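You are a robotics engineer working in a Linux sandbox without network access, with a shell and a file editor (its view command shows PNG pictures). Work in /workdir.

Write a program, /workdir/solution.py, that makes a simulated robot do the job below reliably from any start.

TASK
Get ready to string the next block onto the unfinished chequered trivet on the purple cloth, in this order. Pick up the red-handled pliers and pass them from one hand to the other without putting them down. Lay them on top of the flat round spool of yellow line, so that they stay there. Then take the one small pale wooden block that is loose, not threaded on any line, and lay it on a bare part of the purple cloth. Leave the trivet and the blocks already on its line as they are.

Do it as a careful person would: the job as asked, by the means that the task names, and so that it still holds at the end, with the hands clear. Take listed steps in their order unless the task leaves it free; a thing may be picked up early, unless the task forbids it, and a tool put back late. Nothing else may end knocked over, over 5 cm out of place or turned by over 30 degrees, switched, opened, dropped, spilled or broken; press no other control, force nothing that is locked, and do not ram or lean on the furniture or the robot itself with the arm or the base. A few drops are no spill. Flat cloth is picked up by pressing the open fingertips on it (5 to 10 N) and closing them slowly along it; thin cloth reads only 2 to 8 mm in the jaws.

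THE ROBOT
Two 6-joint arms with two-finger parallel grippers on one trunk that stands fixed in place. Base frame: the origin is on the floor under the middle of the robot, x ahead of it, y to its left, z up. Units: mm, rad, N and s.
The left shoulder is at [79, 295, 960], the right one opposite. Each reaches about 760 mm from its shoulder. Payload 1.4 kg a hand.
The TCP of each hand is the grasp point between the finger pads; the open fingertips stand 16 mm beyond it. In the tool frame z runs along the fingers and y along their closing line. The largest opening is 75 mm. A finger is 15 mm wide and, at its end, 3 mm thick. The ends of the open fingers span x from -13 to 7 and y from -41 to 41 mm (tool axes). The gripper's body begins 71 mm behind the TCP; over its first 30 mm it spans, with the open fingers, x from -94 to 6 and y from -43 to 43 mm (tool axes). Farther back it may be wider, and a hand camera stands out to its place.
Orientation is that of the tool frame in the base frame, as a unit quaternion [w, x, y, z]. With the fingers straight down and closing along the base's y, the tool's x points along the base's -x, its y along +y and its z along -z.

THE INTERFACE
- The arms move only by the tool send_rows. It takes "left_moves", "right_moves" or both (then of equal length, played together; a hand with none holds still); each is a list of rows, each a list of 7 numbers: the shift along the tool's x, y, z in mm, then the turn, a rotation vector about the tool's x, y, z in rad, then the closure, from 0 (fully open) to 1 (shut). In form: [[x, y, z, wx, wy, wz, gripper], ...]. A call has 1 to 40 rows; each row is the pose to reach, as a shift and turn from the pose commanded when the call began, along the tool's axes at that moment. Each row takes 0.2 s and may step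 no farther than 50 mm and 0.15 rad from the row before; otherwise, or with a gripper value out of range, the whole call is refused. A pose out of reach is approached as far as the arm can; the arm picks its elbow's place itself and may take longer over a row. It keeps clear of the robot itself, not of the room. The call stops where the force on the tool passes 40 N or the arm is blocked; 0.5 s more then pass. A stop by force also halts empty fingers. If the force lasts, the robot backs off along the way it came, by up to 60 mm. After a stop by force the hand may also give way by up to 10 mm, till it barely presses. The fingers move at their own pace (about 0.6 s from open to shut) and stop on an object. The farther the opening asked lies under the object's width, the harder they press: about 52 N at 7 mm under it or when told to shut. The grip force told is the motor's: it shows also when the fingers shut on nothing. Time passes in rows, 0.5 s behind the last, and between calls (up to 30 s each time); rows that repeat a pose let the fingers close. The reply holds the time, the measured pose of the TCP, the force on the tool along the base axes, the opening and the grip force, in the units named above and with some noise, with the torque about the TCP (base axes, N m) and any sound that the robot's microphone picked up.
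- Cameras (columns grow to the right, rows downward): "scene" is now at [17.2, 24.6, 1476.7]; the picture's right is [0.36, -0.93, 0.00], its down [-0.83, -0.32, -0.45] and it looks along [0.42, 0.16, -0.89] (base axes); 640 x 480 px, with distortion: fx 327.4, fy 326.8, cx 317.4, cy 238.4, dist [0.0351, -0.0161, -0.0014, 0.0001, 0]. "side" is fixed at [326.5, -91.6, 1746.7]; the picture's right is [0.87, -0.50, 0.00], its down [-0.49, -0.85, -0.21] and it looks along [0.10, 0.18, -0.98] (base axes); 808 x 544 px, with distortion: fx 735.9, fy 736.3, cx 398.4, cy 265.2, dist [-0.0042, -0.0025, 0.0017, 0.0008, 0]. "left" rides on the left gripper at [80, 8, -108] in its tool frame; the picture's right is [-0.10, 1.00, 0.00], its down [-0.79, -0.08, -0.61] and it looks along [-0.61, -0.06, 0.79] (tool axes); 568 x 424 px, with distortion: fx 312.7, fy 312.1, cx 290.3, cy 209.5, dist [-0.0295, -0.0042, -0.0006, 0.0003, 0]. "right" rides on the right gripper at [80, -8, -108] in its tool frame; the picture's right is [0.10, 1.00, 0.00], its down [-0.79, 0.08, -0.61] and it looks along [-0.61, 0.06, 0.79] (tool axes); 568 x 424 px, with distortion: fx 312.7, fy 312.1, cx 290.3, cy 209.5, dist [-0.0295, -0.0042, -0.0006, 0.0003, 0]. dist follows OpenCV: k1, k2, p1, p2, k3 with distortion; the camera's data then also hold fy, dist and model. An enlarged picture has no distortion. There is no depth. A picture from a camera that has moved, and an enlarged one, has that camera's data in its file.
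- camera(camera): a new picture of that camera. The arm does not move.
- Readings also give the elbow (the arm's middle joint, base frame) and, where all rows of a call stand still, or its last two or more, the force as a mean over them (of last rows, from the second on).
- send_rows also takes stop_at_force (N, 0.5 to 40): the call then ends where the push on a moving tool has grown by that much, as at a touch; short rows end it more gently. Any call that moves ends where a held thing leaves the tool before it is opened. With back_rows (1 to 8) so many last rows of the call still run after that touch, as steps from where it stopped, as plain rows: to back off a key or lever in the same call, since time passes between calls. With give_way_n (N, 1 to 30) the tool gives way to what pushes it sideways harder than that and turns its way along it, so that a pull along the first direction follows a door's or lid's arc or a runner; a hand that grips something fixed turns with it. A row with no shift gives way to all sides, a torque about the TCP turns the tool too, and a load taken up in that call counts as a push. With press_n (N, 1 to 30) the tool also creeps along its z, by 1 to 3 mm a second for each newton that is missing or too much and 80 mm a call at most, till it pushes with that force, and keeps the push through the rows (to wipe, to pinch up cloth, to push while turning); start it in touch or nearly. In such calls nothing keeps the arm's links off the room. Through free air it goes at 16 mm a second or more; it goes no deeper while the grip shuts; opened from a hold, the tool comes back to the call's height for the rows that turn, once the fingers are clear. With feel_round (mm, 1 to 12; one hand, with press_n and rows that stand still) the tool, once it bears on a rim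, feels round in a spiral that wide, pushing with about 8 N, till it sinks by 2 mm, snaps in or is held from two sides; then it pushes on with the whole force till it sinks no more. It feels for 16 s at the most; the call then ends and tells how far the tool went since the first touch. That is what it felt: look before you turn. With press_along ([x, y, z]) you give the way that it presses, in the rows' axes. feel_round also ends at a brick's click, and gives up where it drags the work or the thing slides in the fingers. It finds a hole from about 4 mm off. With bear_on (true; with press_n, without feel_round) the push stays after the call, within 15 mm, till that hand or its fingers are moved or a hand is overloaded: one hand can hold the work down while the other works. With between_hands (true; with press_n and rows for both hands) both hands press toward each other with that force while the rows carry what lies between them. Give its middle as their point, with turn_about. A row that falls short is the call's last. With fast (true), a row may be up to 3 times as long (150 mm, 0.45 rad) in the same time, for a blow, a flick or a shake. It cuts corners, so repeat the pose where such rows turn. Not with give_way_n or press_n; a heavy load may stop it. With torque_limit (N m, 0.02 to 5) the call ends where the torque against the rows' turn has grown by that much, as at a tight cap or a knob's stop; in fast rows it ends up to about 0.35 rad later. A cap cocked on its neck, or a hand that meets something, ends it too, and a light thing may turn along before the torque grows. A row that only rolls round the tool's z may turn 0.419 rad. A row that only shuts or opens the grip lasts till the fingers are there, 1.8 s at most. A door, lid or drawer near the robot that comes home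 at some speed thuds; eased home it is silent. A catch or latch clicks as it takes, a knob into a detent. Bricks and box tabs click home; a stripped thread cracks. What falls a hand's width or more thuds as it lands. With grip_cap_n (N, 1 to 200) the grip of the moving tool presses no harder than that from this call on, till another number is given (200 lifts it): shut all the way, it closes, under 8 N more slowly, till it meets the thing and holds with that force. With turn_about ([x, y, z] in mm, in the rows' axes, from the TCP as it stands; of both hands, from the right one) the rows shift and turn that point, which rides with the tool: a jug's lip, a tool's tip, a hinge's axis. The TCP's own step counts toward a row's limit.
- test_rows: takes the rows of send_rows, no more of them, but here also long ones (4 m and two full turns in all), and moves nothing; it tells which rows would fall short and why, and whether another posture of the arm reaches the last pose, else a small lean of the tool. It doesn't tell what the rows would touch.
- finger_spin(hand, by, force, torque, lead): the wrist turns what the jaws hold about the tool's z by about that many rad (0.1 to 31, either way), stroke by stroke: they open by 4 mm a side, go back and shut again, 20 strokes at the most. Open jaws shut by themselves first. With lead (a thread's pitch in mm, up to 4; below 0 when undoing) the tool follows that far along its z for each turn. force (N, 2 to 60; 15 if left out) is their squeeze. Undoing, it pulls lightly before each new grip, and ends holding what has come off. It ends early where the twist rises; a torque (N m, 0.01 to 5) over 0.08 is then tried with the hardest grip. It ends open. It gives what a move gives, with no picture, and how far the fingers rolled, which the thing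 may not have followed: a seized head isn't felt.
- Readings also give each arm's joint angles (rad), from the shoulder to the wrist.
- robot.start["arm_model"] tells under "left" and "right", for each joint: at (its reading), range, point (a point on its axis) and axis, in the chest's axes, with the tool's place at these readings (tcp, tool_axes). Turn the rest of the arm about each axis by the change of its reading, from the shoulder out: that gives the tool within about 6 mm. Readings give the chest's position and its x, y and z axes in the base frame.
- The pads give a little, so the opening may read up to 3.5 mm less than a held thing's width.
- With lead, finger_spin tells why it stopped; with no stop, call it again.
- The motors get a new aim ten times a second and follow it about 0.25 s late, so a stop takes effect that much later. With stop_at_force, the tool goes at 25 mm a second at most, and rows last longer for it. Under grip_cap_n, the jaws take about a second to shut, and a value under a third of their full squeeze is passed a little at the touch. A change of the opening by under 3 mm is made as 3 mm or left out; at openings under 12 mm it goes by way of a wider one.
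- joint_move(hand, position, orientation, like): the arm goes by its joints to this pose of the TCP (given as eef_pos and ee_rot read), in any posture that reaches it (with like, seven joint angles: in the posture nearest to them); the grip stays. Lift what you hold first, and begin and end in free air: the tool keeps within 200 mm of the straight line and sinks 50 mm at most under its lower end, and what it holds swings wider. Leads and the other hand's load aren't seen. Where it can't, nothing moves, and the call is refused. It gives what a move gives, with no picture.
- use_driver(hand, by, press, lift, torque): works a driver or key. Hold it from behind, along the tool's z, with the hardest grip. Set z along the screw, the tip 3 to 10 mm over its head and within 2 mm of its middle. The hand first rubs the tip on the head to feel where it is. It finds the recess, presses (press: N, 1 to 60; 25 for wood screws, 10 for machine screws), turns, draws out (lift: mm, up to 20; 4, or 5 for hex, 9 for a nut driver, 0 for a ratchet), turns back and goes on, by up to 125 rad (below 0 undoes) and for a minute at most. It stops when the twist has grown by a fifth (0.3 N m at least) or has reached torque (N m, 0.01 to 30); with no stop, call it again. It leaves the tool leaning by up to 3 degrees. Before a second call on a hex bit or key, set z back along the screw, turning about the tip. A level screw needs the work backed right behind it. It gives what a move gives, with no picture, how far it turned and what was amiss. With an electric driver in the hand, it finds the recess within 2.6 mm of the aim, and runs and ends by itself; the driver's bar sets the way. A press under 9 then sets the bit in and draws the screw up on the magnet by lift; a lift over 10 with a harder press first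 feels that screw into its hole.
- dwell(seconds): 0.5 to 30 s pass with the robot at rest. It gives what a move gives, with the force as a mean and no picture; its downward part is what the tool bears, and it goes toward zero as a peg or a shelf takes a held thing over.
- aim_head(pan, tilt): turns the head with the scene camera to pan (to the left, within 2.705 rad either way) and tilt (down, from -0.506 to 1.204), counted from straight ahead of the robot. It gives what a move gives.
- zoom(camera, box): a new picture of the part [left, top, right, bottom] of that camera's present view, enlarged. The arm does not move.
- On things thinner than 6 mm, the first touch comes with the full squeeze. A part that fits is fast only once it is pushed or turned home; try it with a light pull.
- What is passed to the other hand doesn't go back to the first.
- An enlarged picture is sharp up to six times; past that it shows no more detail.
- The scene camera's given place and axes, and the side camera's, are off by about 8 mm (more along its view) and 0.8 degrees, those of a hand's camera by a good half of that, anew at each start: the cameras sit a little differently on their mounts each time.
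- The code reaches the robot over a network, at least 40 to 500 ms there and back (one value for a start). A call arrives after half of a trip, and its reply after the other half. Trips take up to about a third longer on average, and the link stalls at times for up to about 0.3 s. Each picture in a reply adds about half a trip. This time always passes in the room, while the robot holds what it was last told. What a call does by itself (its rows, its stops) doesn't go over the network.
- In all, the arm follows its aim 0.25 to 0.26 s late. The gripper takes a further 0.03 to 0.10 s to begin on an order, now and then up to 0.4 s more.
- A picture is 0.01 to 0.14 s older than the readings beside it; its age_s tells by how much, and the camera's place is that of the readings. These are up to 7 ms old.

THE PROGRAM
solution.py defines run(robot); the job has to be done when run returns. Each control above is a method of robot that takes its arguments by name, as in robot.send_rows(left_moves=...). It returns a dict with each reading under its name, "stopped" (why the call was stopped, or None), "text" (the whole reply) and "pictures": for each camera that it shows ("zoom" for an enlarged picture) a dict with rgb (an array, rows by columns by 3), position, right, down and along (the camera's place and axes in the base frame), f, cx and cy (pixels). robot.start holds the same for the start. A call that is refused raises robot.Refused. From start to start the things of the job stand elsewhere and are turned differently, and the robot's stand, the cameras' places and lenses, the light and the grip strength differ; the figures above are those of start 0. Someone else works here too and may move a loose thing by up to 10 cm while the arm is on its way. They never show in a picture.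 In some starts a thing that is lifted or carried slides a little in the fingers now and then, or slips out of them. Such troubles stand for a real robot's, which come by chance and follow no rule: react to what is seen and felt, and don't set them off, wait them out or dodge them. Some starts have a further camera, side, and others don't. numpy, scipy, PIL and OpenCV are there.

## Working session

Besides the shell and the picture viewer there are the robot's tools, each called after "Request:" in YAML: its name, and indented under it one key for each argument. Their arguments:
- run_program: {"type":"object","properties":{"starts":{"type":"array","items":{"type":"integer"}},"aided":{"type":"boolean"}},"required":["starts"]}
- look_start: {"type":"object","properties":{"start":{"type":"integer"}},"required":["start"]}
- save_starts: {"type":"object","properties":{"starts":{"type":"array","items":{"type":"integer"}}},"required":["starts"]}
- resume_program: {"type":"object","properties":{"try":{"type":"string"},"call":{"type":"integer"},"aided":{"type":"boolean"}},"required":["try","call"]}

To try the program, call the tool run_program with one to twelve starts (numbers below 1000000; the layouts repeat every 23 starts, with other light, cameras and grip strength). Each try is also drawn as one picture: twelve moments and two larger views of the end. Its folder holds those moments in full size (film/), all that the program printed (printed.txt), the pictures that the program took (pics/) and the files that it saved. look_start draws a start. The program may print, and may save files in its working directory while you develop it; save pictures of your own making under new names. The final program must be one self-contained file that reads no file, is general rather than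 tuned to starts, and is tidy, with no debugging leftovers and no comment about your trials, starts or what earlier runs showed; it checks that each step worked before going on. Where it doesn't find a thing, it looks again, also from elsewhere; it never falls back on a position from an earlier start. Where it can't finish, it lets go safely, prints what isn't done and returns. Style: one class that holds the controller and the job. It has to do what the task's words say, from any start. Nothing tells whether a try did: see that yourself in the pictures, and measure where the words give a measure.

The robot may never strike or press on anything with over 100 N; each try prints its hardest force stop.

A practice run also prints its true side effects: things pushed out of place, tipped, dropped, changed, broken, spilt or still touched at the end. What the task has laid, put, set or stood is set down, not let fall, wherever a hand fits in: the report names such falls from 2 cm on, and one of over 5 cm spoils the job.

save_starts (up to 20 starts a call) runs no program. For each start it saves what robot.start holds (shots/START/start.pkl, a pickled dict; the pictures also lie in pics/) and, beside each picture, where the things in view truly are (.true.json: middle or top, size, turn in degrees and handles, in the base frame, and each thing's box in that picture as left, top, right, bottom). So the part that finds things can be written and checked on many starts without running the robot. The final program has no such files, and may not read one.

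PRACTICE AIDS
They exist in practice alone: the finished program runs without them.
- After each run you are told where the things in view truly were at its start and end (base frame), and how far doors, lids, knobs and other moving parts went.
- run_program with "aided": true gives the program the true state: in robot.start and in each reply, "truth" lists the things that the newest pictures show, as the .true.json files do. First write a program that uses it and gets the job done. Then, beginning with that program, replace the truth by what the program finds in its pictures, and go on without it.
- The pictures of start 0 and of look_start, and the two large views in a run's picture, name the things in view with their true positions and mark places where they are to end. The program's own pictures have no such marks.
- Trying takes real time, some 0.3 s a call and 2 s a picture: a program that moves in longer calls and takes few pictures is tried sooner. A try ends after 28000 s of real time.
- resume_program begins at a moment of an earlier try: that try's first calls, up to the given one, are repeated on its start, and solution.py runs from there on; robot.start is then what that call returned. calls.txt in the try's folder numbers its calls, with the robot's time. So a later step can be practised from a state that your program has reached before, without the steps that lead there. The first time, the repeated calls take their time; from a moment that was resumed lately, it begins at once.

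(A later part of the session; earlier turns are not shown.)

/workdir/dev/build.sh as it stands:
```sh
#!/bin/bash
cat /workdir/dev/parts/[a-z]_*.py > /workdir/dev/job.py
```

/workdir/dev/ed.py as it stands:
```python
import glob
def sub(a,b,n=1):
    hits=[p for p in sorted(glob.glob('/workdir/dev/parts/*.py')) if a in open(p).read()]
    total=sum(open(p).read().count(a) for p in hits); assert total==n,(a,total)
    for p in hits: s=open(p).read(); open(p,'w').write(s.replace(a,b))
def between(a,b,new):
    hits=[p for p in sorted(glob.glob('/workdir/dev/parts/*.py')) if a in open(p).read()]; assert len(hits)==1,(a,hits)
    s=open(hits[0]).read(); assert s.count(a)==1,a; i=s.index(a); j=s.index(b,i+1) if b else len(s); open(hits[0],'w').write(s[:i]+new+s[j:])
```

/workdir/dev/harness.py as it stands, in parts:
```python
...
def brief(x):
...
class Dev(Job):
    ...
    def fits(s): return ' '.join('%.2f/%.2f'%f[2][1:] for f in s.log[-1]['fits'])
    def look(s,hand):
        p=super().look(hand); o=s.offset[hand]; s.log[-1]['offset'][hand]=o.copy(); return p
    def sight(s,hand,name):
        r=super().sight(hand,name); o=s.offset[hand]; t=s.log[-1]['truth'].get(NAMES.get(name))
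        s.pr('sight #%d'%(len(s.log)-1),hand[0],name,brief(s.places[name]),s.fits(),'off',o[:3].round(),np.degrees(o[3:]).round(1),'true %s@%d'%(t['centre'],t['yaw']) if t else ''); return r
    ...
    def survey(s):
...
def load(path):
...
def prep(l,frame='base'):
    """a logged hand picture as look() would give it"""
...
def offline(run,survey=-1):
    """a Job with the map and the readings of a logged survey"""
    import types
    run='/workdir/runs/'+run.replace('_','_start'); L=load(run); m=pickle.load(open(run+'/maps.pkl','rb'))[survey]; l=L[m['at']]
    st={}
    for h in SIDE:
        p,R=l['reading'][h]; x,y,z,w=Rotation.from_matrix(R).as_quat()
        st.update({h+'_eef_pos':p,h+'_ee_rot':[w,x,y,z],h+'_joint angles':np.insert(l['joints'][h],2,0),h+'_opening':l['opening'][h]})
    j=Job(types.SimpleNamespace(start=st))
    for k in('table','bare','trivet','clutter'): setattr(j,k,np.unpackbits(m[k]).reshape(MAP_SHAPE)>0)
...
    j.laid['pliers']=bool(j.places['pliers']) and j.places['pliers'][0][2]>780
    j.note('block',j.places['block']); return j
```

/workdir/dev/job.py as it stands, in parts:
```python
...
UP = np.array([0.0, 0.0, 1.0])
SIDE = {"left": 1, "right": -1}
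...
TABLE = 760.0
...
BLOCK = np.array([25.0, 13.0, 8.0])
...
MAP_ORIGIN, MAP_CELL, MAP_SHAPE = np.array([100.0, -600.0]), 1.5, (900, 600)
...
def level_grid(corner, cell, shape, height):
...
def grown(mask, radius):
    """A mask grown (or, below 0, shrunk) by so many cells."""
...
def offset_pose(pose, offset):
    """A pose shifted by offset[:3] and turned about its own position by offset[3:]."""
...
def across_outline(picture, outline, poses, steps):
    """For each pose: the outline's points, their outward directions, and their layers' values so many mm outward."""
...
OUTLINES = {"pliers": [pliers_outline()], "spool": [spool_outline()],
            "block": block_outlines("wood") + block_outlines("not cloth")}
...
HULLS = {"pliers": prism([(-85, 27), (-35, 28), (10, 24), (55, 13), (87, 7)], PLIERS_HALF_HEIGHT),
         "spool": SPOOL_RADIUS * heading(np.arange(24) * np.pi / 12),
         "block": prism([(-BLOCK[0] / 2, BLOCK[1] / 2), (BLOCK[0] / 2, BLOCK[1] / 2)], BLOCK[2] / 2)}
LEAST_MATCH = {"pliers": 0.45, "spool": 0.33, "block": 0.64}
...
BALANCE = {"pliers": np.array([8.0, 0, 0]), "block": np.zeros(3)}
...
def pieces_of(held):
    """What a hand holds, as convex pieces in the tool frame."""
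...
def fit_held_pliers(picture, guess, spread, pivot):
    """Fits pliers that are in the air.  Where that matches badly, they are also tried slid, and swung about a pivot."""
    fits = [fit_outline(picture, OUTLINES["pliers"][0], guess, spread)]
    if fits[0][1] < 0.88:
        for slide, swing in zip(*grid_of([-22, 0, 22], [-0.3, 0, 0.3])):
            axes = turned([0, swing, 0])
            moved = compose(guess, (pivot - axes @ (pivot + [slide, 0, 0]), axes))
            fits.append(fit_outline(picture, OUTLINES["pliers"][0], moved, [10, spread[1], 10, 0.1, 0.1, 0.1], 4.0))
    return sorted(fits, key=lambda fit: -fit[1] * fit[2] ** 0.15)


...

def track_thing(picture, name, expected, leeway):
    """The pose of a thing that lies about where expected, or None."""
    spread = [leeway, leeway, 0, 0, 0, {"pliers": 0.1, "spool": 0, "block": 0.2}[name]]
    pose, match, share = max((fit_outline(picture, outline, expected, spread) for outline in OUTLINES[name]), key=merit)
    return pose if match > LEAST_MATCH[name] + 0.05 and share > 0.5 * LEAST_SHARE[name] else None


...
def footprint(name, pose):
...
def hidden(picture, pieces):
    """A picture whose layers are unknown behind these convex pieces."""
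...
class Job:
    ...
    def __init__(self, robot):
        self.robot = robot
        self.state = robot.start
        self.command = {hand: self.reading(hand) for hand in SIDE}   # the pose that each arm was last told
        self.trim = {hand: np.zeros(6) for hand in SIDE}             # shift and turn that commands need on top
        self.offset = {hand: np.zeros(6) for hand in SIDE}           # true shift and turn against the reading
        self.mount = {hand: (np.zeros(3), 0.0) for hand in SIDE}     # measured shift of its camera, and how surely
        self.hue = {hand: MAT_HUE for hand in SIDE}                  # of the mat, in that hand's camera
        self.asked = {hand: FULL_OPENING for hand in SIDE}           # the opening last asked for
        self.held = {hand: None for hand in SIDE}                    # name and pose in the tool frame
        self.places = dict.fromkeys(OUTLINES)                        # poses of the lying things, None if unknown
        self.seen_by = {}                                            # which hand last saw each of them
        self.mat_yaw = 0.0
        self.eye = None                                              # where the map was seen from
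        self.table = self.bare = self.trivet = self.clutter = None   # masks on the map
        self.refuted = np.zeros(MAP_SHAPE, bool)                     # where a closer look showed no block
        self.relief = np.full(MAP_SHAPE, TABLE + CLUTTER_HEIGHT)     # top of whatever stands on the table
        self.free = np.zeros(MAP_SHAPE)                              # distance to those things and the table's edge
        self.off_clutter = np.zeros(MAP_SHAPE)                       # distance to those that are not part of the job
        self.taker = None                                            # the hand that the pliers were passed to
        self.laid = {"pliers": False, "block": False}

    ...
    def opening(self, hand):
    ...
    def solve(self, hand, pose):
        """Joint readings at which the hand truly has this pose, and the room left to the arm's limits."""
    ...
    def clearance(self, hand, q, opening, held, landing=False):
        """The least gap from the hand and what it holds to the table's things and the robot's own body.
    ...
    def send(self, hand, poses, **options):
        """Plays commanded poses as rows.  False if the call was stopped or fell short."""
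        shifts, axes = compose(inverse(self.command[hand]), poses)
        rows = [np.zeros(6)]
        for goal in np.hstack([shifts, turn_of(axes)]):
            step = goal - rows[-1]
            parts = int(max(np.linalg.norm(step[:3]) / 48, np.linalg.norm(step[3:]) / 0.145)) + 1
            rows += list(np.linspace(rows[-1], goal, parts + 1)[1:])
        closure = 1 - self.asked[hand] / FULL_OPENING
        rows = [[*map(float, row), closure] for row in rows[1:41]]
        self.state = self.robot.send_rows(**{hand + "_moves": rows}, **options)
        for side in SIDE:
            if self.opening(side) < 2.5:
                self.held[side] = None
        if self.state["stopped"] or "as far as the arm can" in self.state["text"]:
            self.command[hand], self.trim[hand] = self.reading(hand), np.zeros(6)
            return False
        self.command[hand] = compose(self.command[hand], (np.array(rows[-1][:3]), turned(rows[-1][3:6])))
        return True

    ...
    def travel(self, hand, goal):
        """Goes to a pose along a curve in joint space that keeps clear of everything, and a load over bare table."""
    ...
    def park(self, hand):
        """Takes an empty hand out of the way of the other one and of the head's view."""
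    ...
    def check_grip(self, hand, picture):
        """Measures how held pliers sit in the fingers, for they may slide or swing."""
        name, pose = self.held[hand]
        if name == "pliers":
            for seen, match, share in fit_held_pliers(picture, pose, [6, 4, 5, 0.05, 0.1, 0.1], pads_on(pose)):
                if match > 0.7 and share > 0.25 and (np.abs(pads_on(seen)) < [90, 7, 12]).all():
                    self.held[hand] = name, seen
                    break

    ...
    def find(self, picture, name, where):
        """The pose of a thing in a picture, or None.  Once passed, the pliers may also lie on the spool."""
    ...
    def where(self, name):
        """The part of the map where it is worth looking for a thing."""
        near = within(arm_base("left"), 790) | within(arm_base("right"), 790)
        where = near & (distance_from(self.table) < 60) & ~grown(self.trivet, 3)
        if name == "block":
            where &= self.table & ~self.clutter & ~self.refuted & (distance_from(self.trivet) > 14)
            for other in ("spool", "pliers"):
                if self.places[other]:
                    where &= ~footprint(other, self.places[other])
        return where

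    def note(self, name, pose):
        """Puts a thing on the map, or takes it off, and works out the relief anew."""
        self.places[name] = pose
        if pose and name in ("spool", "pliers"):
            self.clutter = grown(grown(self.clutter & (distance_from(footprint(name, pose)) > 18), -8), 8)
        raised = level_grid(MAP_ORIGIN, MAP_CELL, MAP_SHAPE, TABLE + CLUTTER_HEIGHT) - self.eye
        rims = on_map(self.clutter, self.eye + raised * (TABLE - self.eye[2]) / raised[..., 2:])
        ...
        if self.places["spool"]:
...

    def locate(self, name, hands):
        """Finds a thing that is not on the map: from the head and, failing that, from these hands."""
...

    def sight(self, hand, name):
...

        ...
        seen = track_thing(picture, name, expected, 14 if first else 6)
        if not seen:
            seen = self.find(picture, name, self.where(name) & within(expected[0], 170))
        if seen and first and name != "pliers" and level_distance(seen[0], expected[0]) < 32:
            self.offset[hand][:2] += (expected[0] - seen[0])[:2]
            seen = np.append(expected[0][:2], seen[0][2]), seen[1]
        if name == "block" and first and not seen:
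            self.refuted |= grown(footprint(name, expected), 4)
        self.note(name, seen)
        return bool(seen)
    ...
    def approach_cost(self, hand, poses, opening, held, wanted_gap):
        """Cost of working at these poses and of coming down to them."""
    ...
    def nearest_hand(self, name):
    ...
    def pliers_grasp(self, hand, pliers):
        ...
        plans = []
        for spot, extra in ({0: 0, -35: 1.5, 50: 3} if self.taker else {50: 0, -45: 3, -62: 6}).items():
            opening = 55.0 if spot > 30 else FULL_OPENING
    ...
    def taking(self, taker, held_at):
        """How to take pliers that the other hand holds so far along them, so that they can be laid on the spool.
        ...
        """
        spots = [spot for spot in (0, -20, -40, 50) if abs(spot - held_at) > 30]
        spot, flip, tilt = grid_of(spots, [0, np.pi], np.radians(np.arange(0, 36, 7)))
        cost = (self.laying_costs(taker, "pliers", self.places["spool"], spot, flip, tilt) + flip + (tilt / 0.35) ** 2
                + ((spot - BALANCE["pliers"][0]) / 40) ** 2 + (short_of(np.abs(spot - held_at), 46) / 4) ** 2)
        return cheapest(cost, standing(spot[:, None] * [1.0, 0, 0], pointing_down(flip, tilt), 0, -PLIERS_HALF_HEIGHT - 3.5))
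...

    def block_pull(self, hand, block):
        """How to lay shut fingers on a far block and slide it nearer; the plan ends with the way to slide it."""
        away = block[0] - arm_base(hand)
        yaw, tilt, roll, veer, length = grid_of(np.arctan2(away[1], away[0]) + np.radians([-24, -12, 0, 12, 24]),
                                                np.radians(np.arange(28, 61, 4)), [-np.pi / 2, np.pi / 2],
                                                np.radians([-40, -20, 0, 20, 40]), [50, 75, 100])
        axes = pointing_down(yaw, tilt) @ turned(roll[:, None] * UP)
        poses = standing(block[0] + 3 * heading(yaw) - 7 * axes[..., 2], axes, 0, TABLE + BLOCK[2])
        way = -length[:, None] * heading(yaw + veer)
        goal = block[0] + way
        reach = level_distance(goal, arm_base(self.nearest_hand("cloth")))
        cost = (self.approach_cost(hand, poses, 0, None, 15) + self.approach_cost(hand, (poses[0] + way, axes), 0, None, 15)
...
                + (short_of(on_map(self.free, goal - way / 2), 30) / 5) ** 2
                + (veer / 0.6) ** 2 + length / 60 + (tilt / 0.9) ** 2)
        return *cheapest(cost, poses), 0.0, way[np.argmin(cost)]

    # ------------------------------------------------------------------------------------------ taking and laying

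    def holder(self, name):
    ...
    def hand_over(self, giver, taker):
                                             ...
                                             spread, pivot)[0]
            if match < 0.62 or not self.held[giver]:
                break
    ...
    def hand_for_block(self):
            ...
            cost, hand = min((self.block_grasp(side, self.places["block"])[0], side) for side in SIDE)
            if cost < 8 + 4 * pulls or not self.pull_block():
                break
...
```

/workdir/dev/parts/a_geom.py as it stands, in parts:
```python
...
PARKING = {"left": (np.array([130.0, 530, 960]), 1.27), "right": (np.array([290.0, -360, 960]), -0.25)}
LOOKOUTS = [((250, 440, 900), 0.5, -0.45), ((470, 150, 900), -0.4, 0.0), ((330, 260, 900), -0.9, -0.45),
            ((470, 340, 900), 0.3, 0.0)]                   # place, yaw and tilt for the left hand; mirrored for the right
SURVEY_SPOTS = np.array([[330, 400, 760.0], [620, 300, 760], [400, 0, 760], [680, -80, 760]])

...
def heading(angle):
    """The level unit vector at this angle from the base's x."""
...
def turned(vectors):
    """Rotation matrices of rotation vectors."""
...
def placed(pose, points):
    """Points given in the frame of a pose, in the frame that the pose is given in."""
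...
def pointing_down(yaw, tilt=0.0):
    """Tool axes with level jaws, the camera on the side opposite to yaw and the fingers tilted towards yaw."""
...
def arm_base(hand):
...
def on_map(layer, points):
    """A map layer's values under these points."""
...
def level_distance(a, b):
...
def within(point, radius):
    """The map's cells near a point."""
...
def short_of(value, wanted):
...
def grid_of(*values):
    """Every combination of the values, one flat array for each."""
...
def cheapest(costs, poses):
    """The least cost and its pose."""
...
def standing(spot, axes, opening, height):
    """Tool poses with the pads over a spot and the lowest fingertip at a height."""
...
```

View /workdir/dev/m1.png

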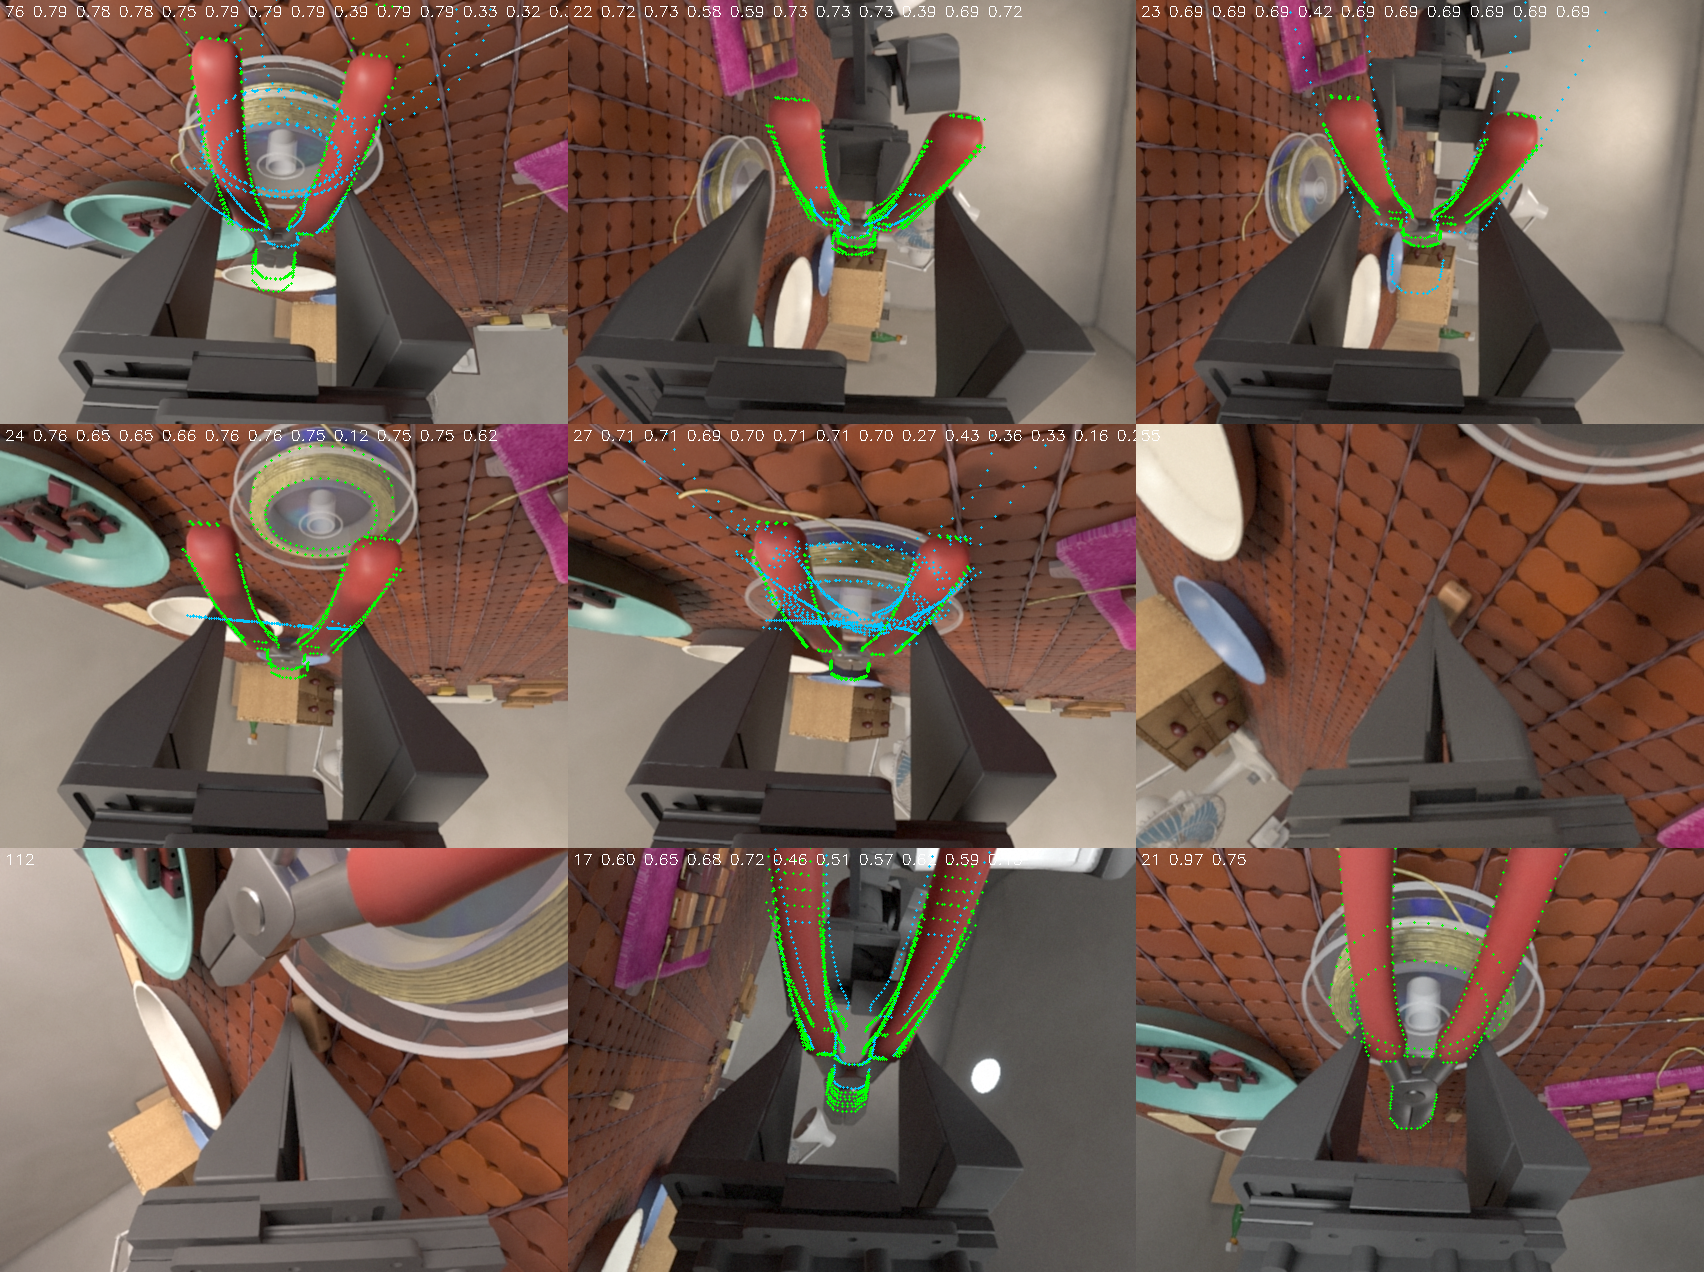

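```bash
cd /workdir; cat > /tmp/e3.py <<'E'
import sys; sys.path.insert(0,'/workdir/dev')
from ed import *
sub('''        self.refuted = np.zeros(MAP_SHAPE, bool)                     # where a closer look showed no block
''','')
sub(' & ~self.refuted','')
sub('''        if name == "block" and first and not seen:
            self.refuted |= grown(footprint(name, expected), 4)
''','')
sub('''    return pose if match > LEAST_MATCH[name] + 0.05 and''','''    return pose if match > 0.5 and''')
sub('''def track_thing(''','''def shows_colour(picture, name, pose):
    """Whether a thing's colour shows inside its outline, however unclear its edges are."""
    inside = across_outline(picture, OUTLINES[name][0], (pose[0][None], pose[1][None]), [-3.0])[2]
    return np.nansum(inside) > {"pliers": 0.7, "spool": 0.18, "block": 0.35}[name] * np.isfinite(inside).sum()


def track_thing(''')
sub('''        if not seen:
            seen = self.find(picture, name, self.where(name) & within(expected[0], 170))
''','''        if not seen:
            seen = self.find(picture, name, self.where(name) & within(expected[0], 170))
        if not (seen or first) and shows_colour(picture, name, expected):
            return True
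''')
sub('if match > 0.7 and share > 0.25','if match > 0.65 and share > 0.25')
sub('if match < 0.62 or not','if match < 0.58 or not')
sub('if fits[0][1] < 0.88:','if fits[0][1] < 0.85:')
between('LOOKOUTS = [','SURVEY_SPOTS','')
between('    def locate(self','    def sight(','''    def lookouts(self, hand, name):
        """Poses from which a hand sees the table piece by piece, beginning where a thing was last known to be."""
        spots = level_grid(MAP_ORIGIN + 70, 150, (9, 6), TABLE).reshape(-1, 3)
        spots = spots[on_map(self.table, spots) & (level_distance(spots, arm_base(hand)) < 720)]
        first = self.last_known.get(name, arm_base(hand) + [180, 0, 0]) * [1, 1, 0] + TABLE * UP
        veer, tilt, distance = grid_of([0, -0.6, 0.6], np.radians(np.arange(-40, 46, 5)), [130, 170])
        for spot in [first, *spots[np.argsort(level_distance(spots, first))][:7]]:
            away = spot - arm_base(hand)
            axes = pointing_down(np.arctan2(away[1], away[0]) + veer, tilt)
            poses = spot - distance[:, None] * axes[..., 2], axes
            q, room = self.solve(hand, poses)
            gap = self.clearance(hand, q, self.opening(hand), self.held[hand])
            cost, pose = cheapest(np.where((room > 6) & (gap > 35), veer ** 2 + (tilt + 0.2) ** 2 - distance / 200, np.inf), poses)
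            if cost < np.inf:
                yield spot, pose

    def locate(self, name, hands):
        """Finds a thing that is not on the map: from the head and, failing that, from these hands."""
        if not self.places[name]:
            self.survey()
        for hand in hands:
            for spot, pose in self.lookouts(hand, name):
                if self.places[name]:
                    return True
                if self.travel(hand, pose):
                    self.note(name, self.find(self.look(hand), name, self.where(name) & within(spot, 220)))
            if not self.places[name]:
                self.park(hand)
        return bool(self.places[name])

''')
sub('''        self.places[name] = pose
        if pose and''','''        self.places[name] = pose
        if pose:
            self.last_known[name] = pose[0]
        if pose and''')
sub('''        self.seen_by = {}  ''','''        self.last_known = {}                                         # where each of them was last known to be
        self.seen_by = {}  ''')
sub('''        for side in SIDE:
            if self.opening(side) < 2.5:
                self.held[side] = None
''','''        for side in SIDE:
            if self.held[side] and self.opening(side) < 2.5:
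                self.last_known[self.held[side][0]], self.held[side] = self.pose(side)[0], None
''')
sub('''        spots = [spot for spot in (0, -20, -40, 50) if abs(spot - held_at) > 30]''','''        spots = [spot for spot in (0, -22, -40, 50) if abs(spot - held_at) > 30]''')
sub('''((spot - BALANCE["pliers"][0]) / 40) ** 2''','''((spot + 20) / 18) ** 2''')
sub('''({0: 0, -35: 1.5, 50: 3} if self.taker''','''({-18: 0, 0: 1, -40: 1.5, 50: 3} if self.taker''')
between('    def block_pull(',None,'''    def block_pull(self, hand, block):
        """How to hook shut fingers over a far block's edge and slide it nearer; the plan ends with the way to slide it."""
        away = block[0] - arm_base(hand)
        yaw, tilt, roll, veer, length, beyond = grid_of(
            np.arctan2(away[1], away[0]) + np.radians([-30, -15, 0, 15, 30]), np.radians(np.arange(32, 61, 4)),
            [-np.pi / 2, np.pi / 2], np.radians([-18, 0, 18]), [50, 75, 100], [5, 8, 12])
        axes = pointing_down(yaw, tilt) @ turned(roll[:, None] * UP)
        far_edge = (heading(yaw) @ block[1] @ HULLS["block"].T).max(1)
        tip_height = short_of(beyond * np.tan(np.radians(80) - tilt), BLOCK[2])
        poses = standing(block[0] + (far_edge + beyond)[:, None] * heading(yaw) - 7 * axes[..., 2], axes, 0, TABLE + tip_height)
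        way = -length[:, None] * heading(yaw + veer)
        goal = block[0] + way + short_of(BLOCK[2] / np.tan(np.radians(80) - tilt), beyond)[:, None] * heading(yaw)
        reach = level_distance(goal, arm_base(self.nearest_hand("cloth")))
        cost = (self.approach_cost(hand, poses, 0, None, 15) + self.approach_cost(hand, (poses[0] + way, axes), 0, None, 15)
                + (np.maximum(reach - 600, 0) / 18) ** 2 + (short_of(on_map(self.free, goal), 55) / 12) ** 2
                + (short_of(on_map(self.free, goal - way / 2), 30) / 5) ** 2
                + (veer / 0.3) ** 2 + length / 60 + (tilt / 0.9) ** 2 + ((12 - beyond) / 3.5) ** 2)
        return *cheapest(cost, poses), 0.0, way[np.argmin(cost)]
''')
sub('if cost < 8 + 4 * pulls','if cost < 4.5 + 3 * pulls')
E
python /tmp/e3.py && dev/build.sh && cat > dev/t5.py <<'E'
import sys; sys.path.insert(0,'/workdir/dev')
from harness import *
for run in ('011_1','012_8','012_3','012_5'):
    j=offline(run,0); t=time.time()
    for h in SIDE: print(run,h,'pull',brief(j.block_pull(h,j.places['block'])),'%.1fs'%(time.time()-t))
    c,grip=j.taking('right',50); print('taking',c,brief(grip),'%.1fs'%(time.time()-t))
for h in SIDE:
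  for n in ('pliers','block'):
    print(h,n,[(s[:2].round().tolist(),brief(p).split(' x')[0].split('z')[1]) for s,p in j.lookouts(h,n)])
for run,i,n in (('012_8',76,'spool'),('012_5',27,'spool'),('012_3',40,'block'),('012_3',47,'block')):
    L=load('/workdir/runs/'+run.replace('_','_start')); l=L[i]; p=prep(l); h=l['cam']
    if l['held'][h]: p=hidden(p,[placed(offset_pose(l['reading'][h],l['offset'][h]),x) for x in pieces_of(l['held'][h])])
    e=l['places'][n]; out=[]
    for d in ([0,0,0],[30,0,0],[-30,0,0],[0,30,0],[60,0,0],[-60,0,0],[0,-60,0]):
        v=across_outline(p,OUTLINES[n][0],((e[0]+d)[None],e[1][None]),[-3.])[2]; out.append('%.2f'%np.nanmean(v))
    print(run,i,n,out)
E
python dev/t5.py
```

```text
011_1 left pull (1.7, [625.2  76.2 774.4] z(-7,32) x[-0.12 -0.99 -0.  ], 0.0, [-49.7   5.9  -0. ]) 0.3s
011_1 right pull (2.4, [625.8  87.4 772.6] z(34,44) x[-0.56  0.83 -0.  ], 0.0, [-41.3 -28.2  -0. ]) 0.6s
taking 0.059506528505679 [-23.    0.    4.5] z(0,0) x[-1.  0.  0.] 3.9s
012_8 left pull (13.8, [710.8 -17.1 776.4] z(-41,52) x[ 0.66  0.76 -0.  ], 0.0, [-75.5  65.6  -0. ]) 0.3s
012_8 right pull (inf, [710.8 -16.5 776.8] z(-6,32) x[-0.11 -0.99 -0.  ], 0.0, [-45.6  20.5  -0. ]) 0.6s
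taking 10.200178278572363 [-26.2   0.    5.9] z(0,21) x[-0.93  0.   -0.36] 3.7s
012_3 left pull (2.7, [712.   81.  772.6] z(-4,44) x[-0.07 -1.   -0.  ], 0.0, [-74.8   5.   -0. ]) 0.3s
012_3 right pull (inf, [707.8  82.2 776.8] z(1,32) x[ 0.02 -1.   -0.  ], 0.0, [-47.8  14.6  -0. ]) 0.7s
taking 1.1687172338395297 [-25.1   0.    5.7] z(0,14) x[-0.97  0.   -0.24] 3.8s
012_5 left pull (3.9, [742.3 121.7 772.7] z(-15,52) x[-0.25 -0.97 -0.  ], 0.0, [-96.8  25.1  -0. ]) 0.4s
012_5 right pull (inf, [740.7 125.4 776.8] z(2,32) x[ 0.04 -1.   -0.  ], 0.0, [-48.2  13.4  -0. ]) 0.7s
taking 3.817789386272124 [-28.    0.    5.6] z(0,35) x[-0.82  0.   -0.57] 4.0s
left pliers [([240.0, 300.0], '(-180,10)'), ([320.0, 370.0], '(-165,10)'), ([320.0, 220.0], '(163,10)'), ([320.0, 520.0], '(-140,5)'), ([470.0, 370.0], '(0,0)'), ([470.0, 220.0], '(-0,0)'), ([320.0, 70.0], '(139,5)'), ([470.0, 520.0], '(28,5)')]
left block [([730.0, 126.0], '(-15,35)'), ([770.0, 220.0], '(-6,40)'), ([620.0, 70.0], '(-22,25)'), ([620.0, 220.0], '(-8,20)'), ([620.0, -80.0], '(-34,35)'), ([770.0, 370.0], '(6,40)'), ([470.0, 70.0], '(-29,5)'), ([620.0, 370.0], '(7,20)')]
right pliers [([240.0, -300.0], '(-180,10)'), ([470.0, -80.0], '(28,5)'), ([320.0, 70.0], '(55,5)'), ([620.0, -230.0], '(7,20)'), ([470.0, 70.0], '(42,20)'), ([620.0, -80.0], '(21,25)'), ([320.0, 220.0], '(63,20)'), ([620.0, 70.0], '(33,35)')]
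right block [([620.0, 70.0], '(33,35)'), ([620.0, -80.0], '(21,25)'), ([470.0, 70.0], '(42,20)'), ([470.0, 220.0], '(52,30)'), ([470.0, -80.0], '(28,5)'), ([770.0, -230.0], '(6,40)'), ([620.0, -230.0], '(7,20)')]
012_8 76 spool ['0.66', '0.00', '0.00', '0.09', '0.00', '0.02', '0.00']
012_5 27 spool ['0.51', '0.10', '0.08', '0.03', '0.00', '0.05', '0.05']
012_3 40 block ['0.63', '0.04', '0.00', '0.01', '0.00', '0.00', '0.00']
012_3 47 block ['0.65', '0.03', '0.00', '0.01', '0.00', '0.00', '0.00']
```

```bash
cd /workdir; cat solution.py; wc -l dev/job.py dev/parts/*; cat dev/harness.py
```

```text
import sys; sys.path.insert(0,'/workdir/dev')
from harness import dev_run as run
  1422 dev/job.py
   256 dev/parts/a_geom.py
   102 dev/parts/b_cam.py
   333 dev/parts/c_see.py
   362 dev/parts/d_motion.py
   141 dev/parts/e_plan.py
   228 dev/parts/f_job.py
  2844 total
import sys,pickle,time; sys.path.insert(0,'/workdir/dev')
import job
from job import *
np.set_printoptions(suppress=True,linewidth=200,precision=2)
def brief(x):
    if isinstance(x,tuple) and len(x)==2 and isinstance(x[0],np.ndarray) and np.shape(x[1])==(3,3):
        R=x[1]
        if abs(R[2,2]-1)<1e-6: return '%s@%.0f'%(x[0].round(1),np.degrees(yaw_of(x)))
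        return '%s z(%.0f,%.0f) x%s'%(x[0].round(1),np.degrees(np.arctan2(R[1,2],R[0,2])),np.degrees(np.arccos(np.clip(-R[2,2],-1,1))),R[:,0].round(2))
    if isinstance(x,(tuple,list)): return '('+', '.join(brief(y) for y in x)+')'
    if isinstance(x,np.ndarray): return str(x.round(1))
    if isinstance(x,float): return '%.1f'%x
    if callable(x): return x.__name__
    if isinstance(x,dict): return '.'
    return str(x)
NAMES={'pliers':'pliers','spool':'line spool','block':'pale wooden block'}
class Dev(Job):
    def __init__(s,robot):
        s.f=open('dbg.txt','w'); s.log=[]; s.T={t['name']:t for t in robot.start.get('truth') or []}; s.stack=[]; s.moves=[]; s.maps=[]
        super().__init__(robot)
        for f in ('fit_outline','track_cloth'):
            if not hasattr(job,'_'+f): setattr(job,'_'+f,getattr(job,f))
        def fit(picture,outline,guess,spread,*a):
            r=job._fit_outline(picture,outline,guess,spread,*a); s.log[-1]['fits'].append((picture['pose'],outline,r,guess)); return r
        job.fit_outline=fit
    def pr(s,*a): print('%6.1f'%s.state['time'],' '*len(s.stack),*a,file=s.f,flush=True)
    def send(s,hand,poses,**o):
        ok=super().send(hand,poses,**o)
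        odd=[l for l in s.state['text'].split('\n') if not l.startswith(('left_','right_','time','chest','head','left joints','right joints'))]
        if odd or not ok: s.pr('ODD',ok,s.state['stopped'],odd,s.opening(hand),s.state[hand+'_eef_pos'])
        return ok
    def follow(s,hand,path,pace,learn=True):
        ok=super().follow(hand,path,pace,learn); s.moves.append(dict(hand=hand,path=path,cmd=s.command[hand],q=s.joints(hand),read=s.reading(hand),learn=learn and ok,load=s.held[hand] and s.held[hand][0])); (p,R),_=forward(hand,path[-1]); p1,R1=s.reading(hand)
        s.pr('move',hand[0],s.pose(hand)[0].round(),'err',(p1-p).round(1),np.degrees(turn_of(R1@R.T)).round(1),'trim',s.trim[hand][:3].round(),'op',s.opening(hand),'' if learn else 'nolearn'); return ok
    def grip(s,hand,*a,**k):
        r=super().grip(hand,*a,**k); s.pr('grip',hand[0],brief(a),s.opening(hand),s.state[hand+'_grip_force']); return r
    def picture(s,camera,box=None):
        reply=s.robot.camera(camera=camera) if box is None else s.robot.zoom(camera=camera,box=box)
        class R:
            camera=zoom=staticmethod(lambda **k:reply)
        rb,s.robot=s.robot,R
        try: p=super().picture(camera,box)
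        finally: s.robot=rb
        for t in reply.get('truth') or []: s.T[t['name']]=t
        s.log.append(dict(cam=camera,tag='/'.join(s.stack),pic=dict(p),time=s.state['time'],truth={t['name']:t for t in reply.get('truth') or []},T=dict(s.T),fits=[],held=dict(s.held),places=dict(s.places),hue=dict(s.hue),mount=dict(s.mount),
            reading={h:s.reading(h) for h in SIDE},joints={h:s.joints(h) for h in SIDE},opening={h:s.opening(h) for h in SIDE},offset={h:s.offset[h].copy() for h in SIDE},mat_yaw=s.mat_yaw))
        return p
    def fits(s): return ' '.join('%.2f/%.2f'%f[2][1:] for f in s.log[-1]['fits'])
    def look(s,hand):
        p=super().look(hand); o=s.offset[hand]; s.log[-1]['offset'][hand]=o.copy(); return p
    def sight(s,hand,name):
        r=super().sight(hand,name); o=s.offset[hand]; t=s.log[-1]['truth'].get(NAMES.get(name))
        s.pr('sight #%d'%(len(s.log)-1),hand[0],name,brief(s.places[name]),s.fits(),'off',o[:3].round(),np.degrees(o[3:]).round(1),'true %s@%d'%(t['centre'],t['yaw']) if t else ''); return r
    def check_grip(s,hand,p):
        super().check_grip(hand,p)
        if s.held[hand][0]=='pliers': s.pr('held #%d'%(len(s.log)-1),hand[0],s.held[hand][1][0].round(1),'x',s.held[hand][1][1][:,0].round(2),'z',s.held[hand][1][1][:,2].round(2),s.fits())
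    def survey(s):
        s.stack.append('survey'); super().survey(); s.stack.pop()
        s.pr('survey #%d'%(len(s.log)-5),{k:brief(v) for k,v in s.places.items()},'yaw %.1f'%np.degrees(s.mat_yaw),s.laid,s.fits())
        s.maps.append({k:np.packbits(getattr(s,k)) for k in('table','bare','trivet','clutter')}|dict(places=dict(s.places),at=len(s.log)-5))
    def save(s):
        for l in s.log: l['pic']['rgb']=cv2.imencode('.png',l['pic']['rgb'])[1]
        pickle.dump(s.moves,open('moves.pkl','wb')); pickle.dump(s.log,open('log.pkl','wb')); pickle.dump(s.maps,open('maps.pkl','wb'))
def wrap(n,enter,only_false=False):
    def f(s,*a,**k):
        if enter: s.pr('>',n,*[brief(x) for x in a]); s.stack.append(n)
        try: r=getattr(Job,n)(s,*a,**k)
        finally:
            if enter: s.stack.pop()
        if not only_false or not r: s.pr('<' if enter else '=',n,'' if enter else a[0],brief(r),*([s.fits()] if n=='hand_over' else []))
        return r
    f.__name__=n; setattr(Dev,n,f)
for n in 'pass_pliers lay_pliers lay_block pull_block hand_over pick_up put_down let_go'.split(): wrap(n,True)
for n in 'pliers_grasp block_grasp block_pull meeting taking'.split(): wrap(n,False)
for n in 'travel line descend locate'.split(): wrap(n,False,True)
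def _laying(s,hand,place,held=None):
    r=Job.laying(s,hand,place,held)
    if not held: s.pr('= laying',hand,brief(r))
    return r
Dev.laying=_laying
def dev_run(robot):
    j=Dev(robot); t=time.process_time()
    try: j.work()
    finally: j.pr('END cpu %.0f'%(time.process_time()-t),j.laid); j.save()
def load(path):
    L=pickle.load(open(path+'/log.pkl','rb'))
    for l in L:
        l['pic']['rgb']=cv2.imdecode(l['pic']['rgb'],1)
        l['offset']={h:np.r_[0,0,o[3],o[:3]] if len(o)==4 else o for h,o in l['offset'].items()}
    return L
def true_pliers(t):
    yaw=np.radians(t['yaw']); v=heading(yaw+np.pi/2); c=np.array(t['centre'],float)
    return lying(*(c+v*8*np.sign((np.array(t['handles'][0])-c)@v))[:2],yaw,c[2])
def true_block(t): return lying(t['centre'][0],t['centre'][1],np.radians(t['yaw']),t['centre'][2])
def prep(l,frame='base'):
    """a logged hand picture as look() would give it"""
    h=l['cam']; p=dict(l['pic']); pos,ax=compose(inverse(l['reading'][h]),p['pose']); p['pose']=(pos+l['mount'][h][0],ax)
    p['raw']=p['layers']=colour_layers(p['rgb'],hue_of_mat(p['rgb'],l['hue'][h])); p=hidden(p,gripper_pieces(l['opening'][h]))
    if frame=='base': p['pose']=compose(offset_pose(l['reading'][h],l['offset'][h]),p['pose'])
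    return p
def draw(p,outline,pose,im=None,s=1,col=(0,255,0)):
    if im is None: im=cv2.resize((255*(p['rgb'][...,::-1]/255.)**.75).astype(np.uint8),None,fx=s,fy=s,interpolation=cv2.INTER_CUBIC)
    poses=(pose[0][None],pose[1][None])
    for layer,points,outward,radius,hh in outline:
        points,outward=placed(poses,points),placed((0*poses[0],poses[1]),outward); sight,top=unit(points-p['pose'][0]),poses[1][:,None,:,2]
        outward=unit(outward-dot(outward,sight)[...,None]*sight); points=points+radius*outward+hh*np.tanh(20*dot(outward,top))[...,None]*top
        for u in project(p,points)[0]: cv2.circle(im,tuple(int(round(v)) for v in (u+.5)*s-.5),1,col,-1)
    return im
def sheet(ims,n,path='/workdir/dev/m1.png'):
    h=max(i.shape[0] for i in ims); w=max(i.shape[1] for i in ims); ims=[np.pad(i,((0,h-i.shape[0]),(0,w-i.shape[1]),(0,0))) for i in ims]
    while len(ims)%n: ims.append(ims[0]*0)
    cv2.imwrite(path,np.vstack([np.hstack(ims[i:i+n]) for i in range(0,len(ims),n)]))
RUNS=['008_start7','008_start14','008_start15','009_start8','009_start18','009_start30','009_start3']
ID=(np.zeros(3),np.eye(3))
def planof(L,at):
    plan=plan_view([l['pic'] for l in L[at:at+5]]); plan['layers']=colour_layers(plan['rgb'],hue_of_mat(plan['rgb'],11)); return plan
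def offline(run,survey=-1):
    """a Job with the map and the readings of a logged survey"""
    import types
    run='/workdir/runs/'+run.replace('_','_start'); L=load(run); m=pickle.load(open(run+'/maps.pkl','rb'))[survey]; l=L[m['at']]
    st={}
    for h in SIDE:
        p,R=l['reading'][h]; x,y,z,w=Rotation.from_matrix(R).as_quat()
        st.update({h+'_eef_pos':p,h+'_ee_rot':[w,x,y,z],h+'_joint angles':np.insert(l['joints'][h],2,0),h+'_opening':l['opening'][h]})
    j=Job(types.SimpleNamespace(start=st))
    for k in('table','bare','trivet','clutter'): setattr(j,k,np.unpackbits(m[k]).reshape(MAP_SHAPE)>0)
    j.places=dict(m['places']); j.offset={h:l['offset'][h].copy() for h in SIDE}; j.mat_yaw=l['mat_yaw']; j.L=L; j.at=m['at']; j.eye=l['pic']['pose'][0]
    j.laid['pliers']=bool(j.places['pliers']) and j.places['pliers'][0][2]>780
    j.note('block',j.places['block']); return j
```

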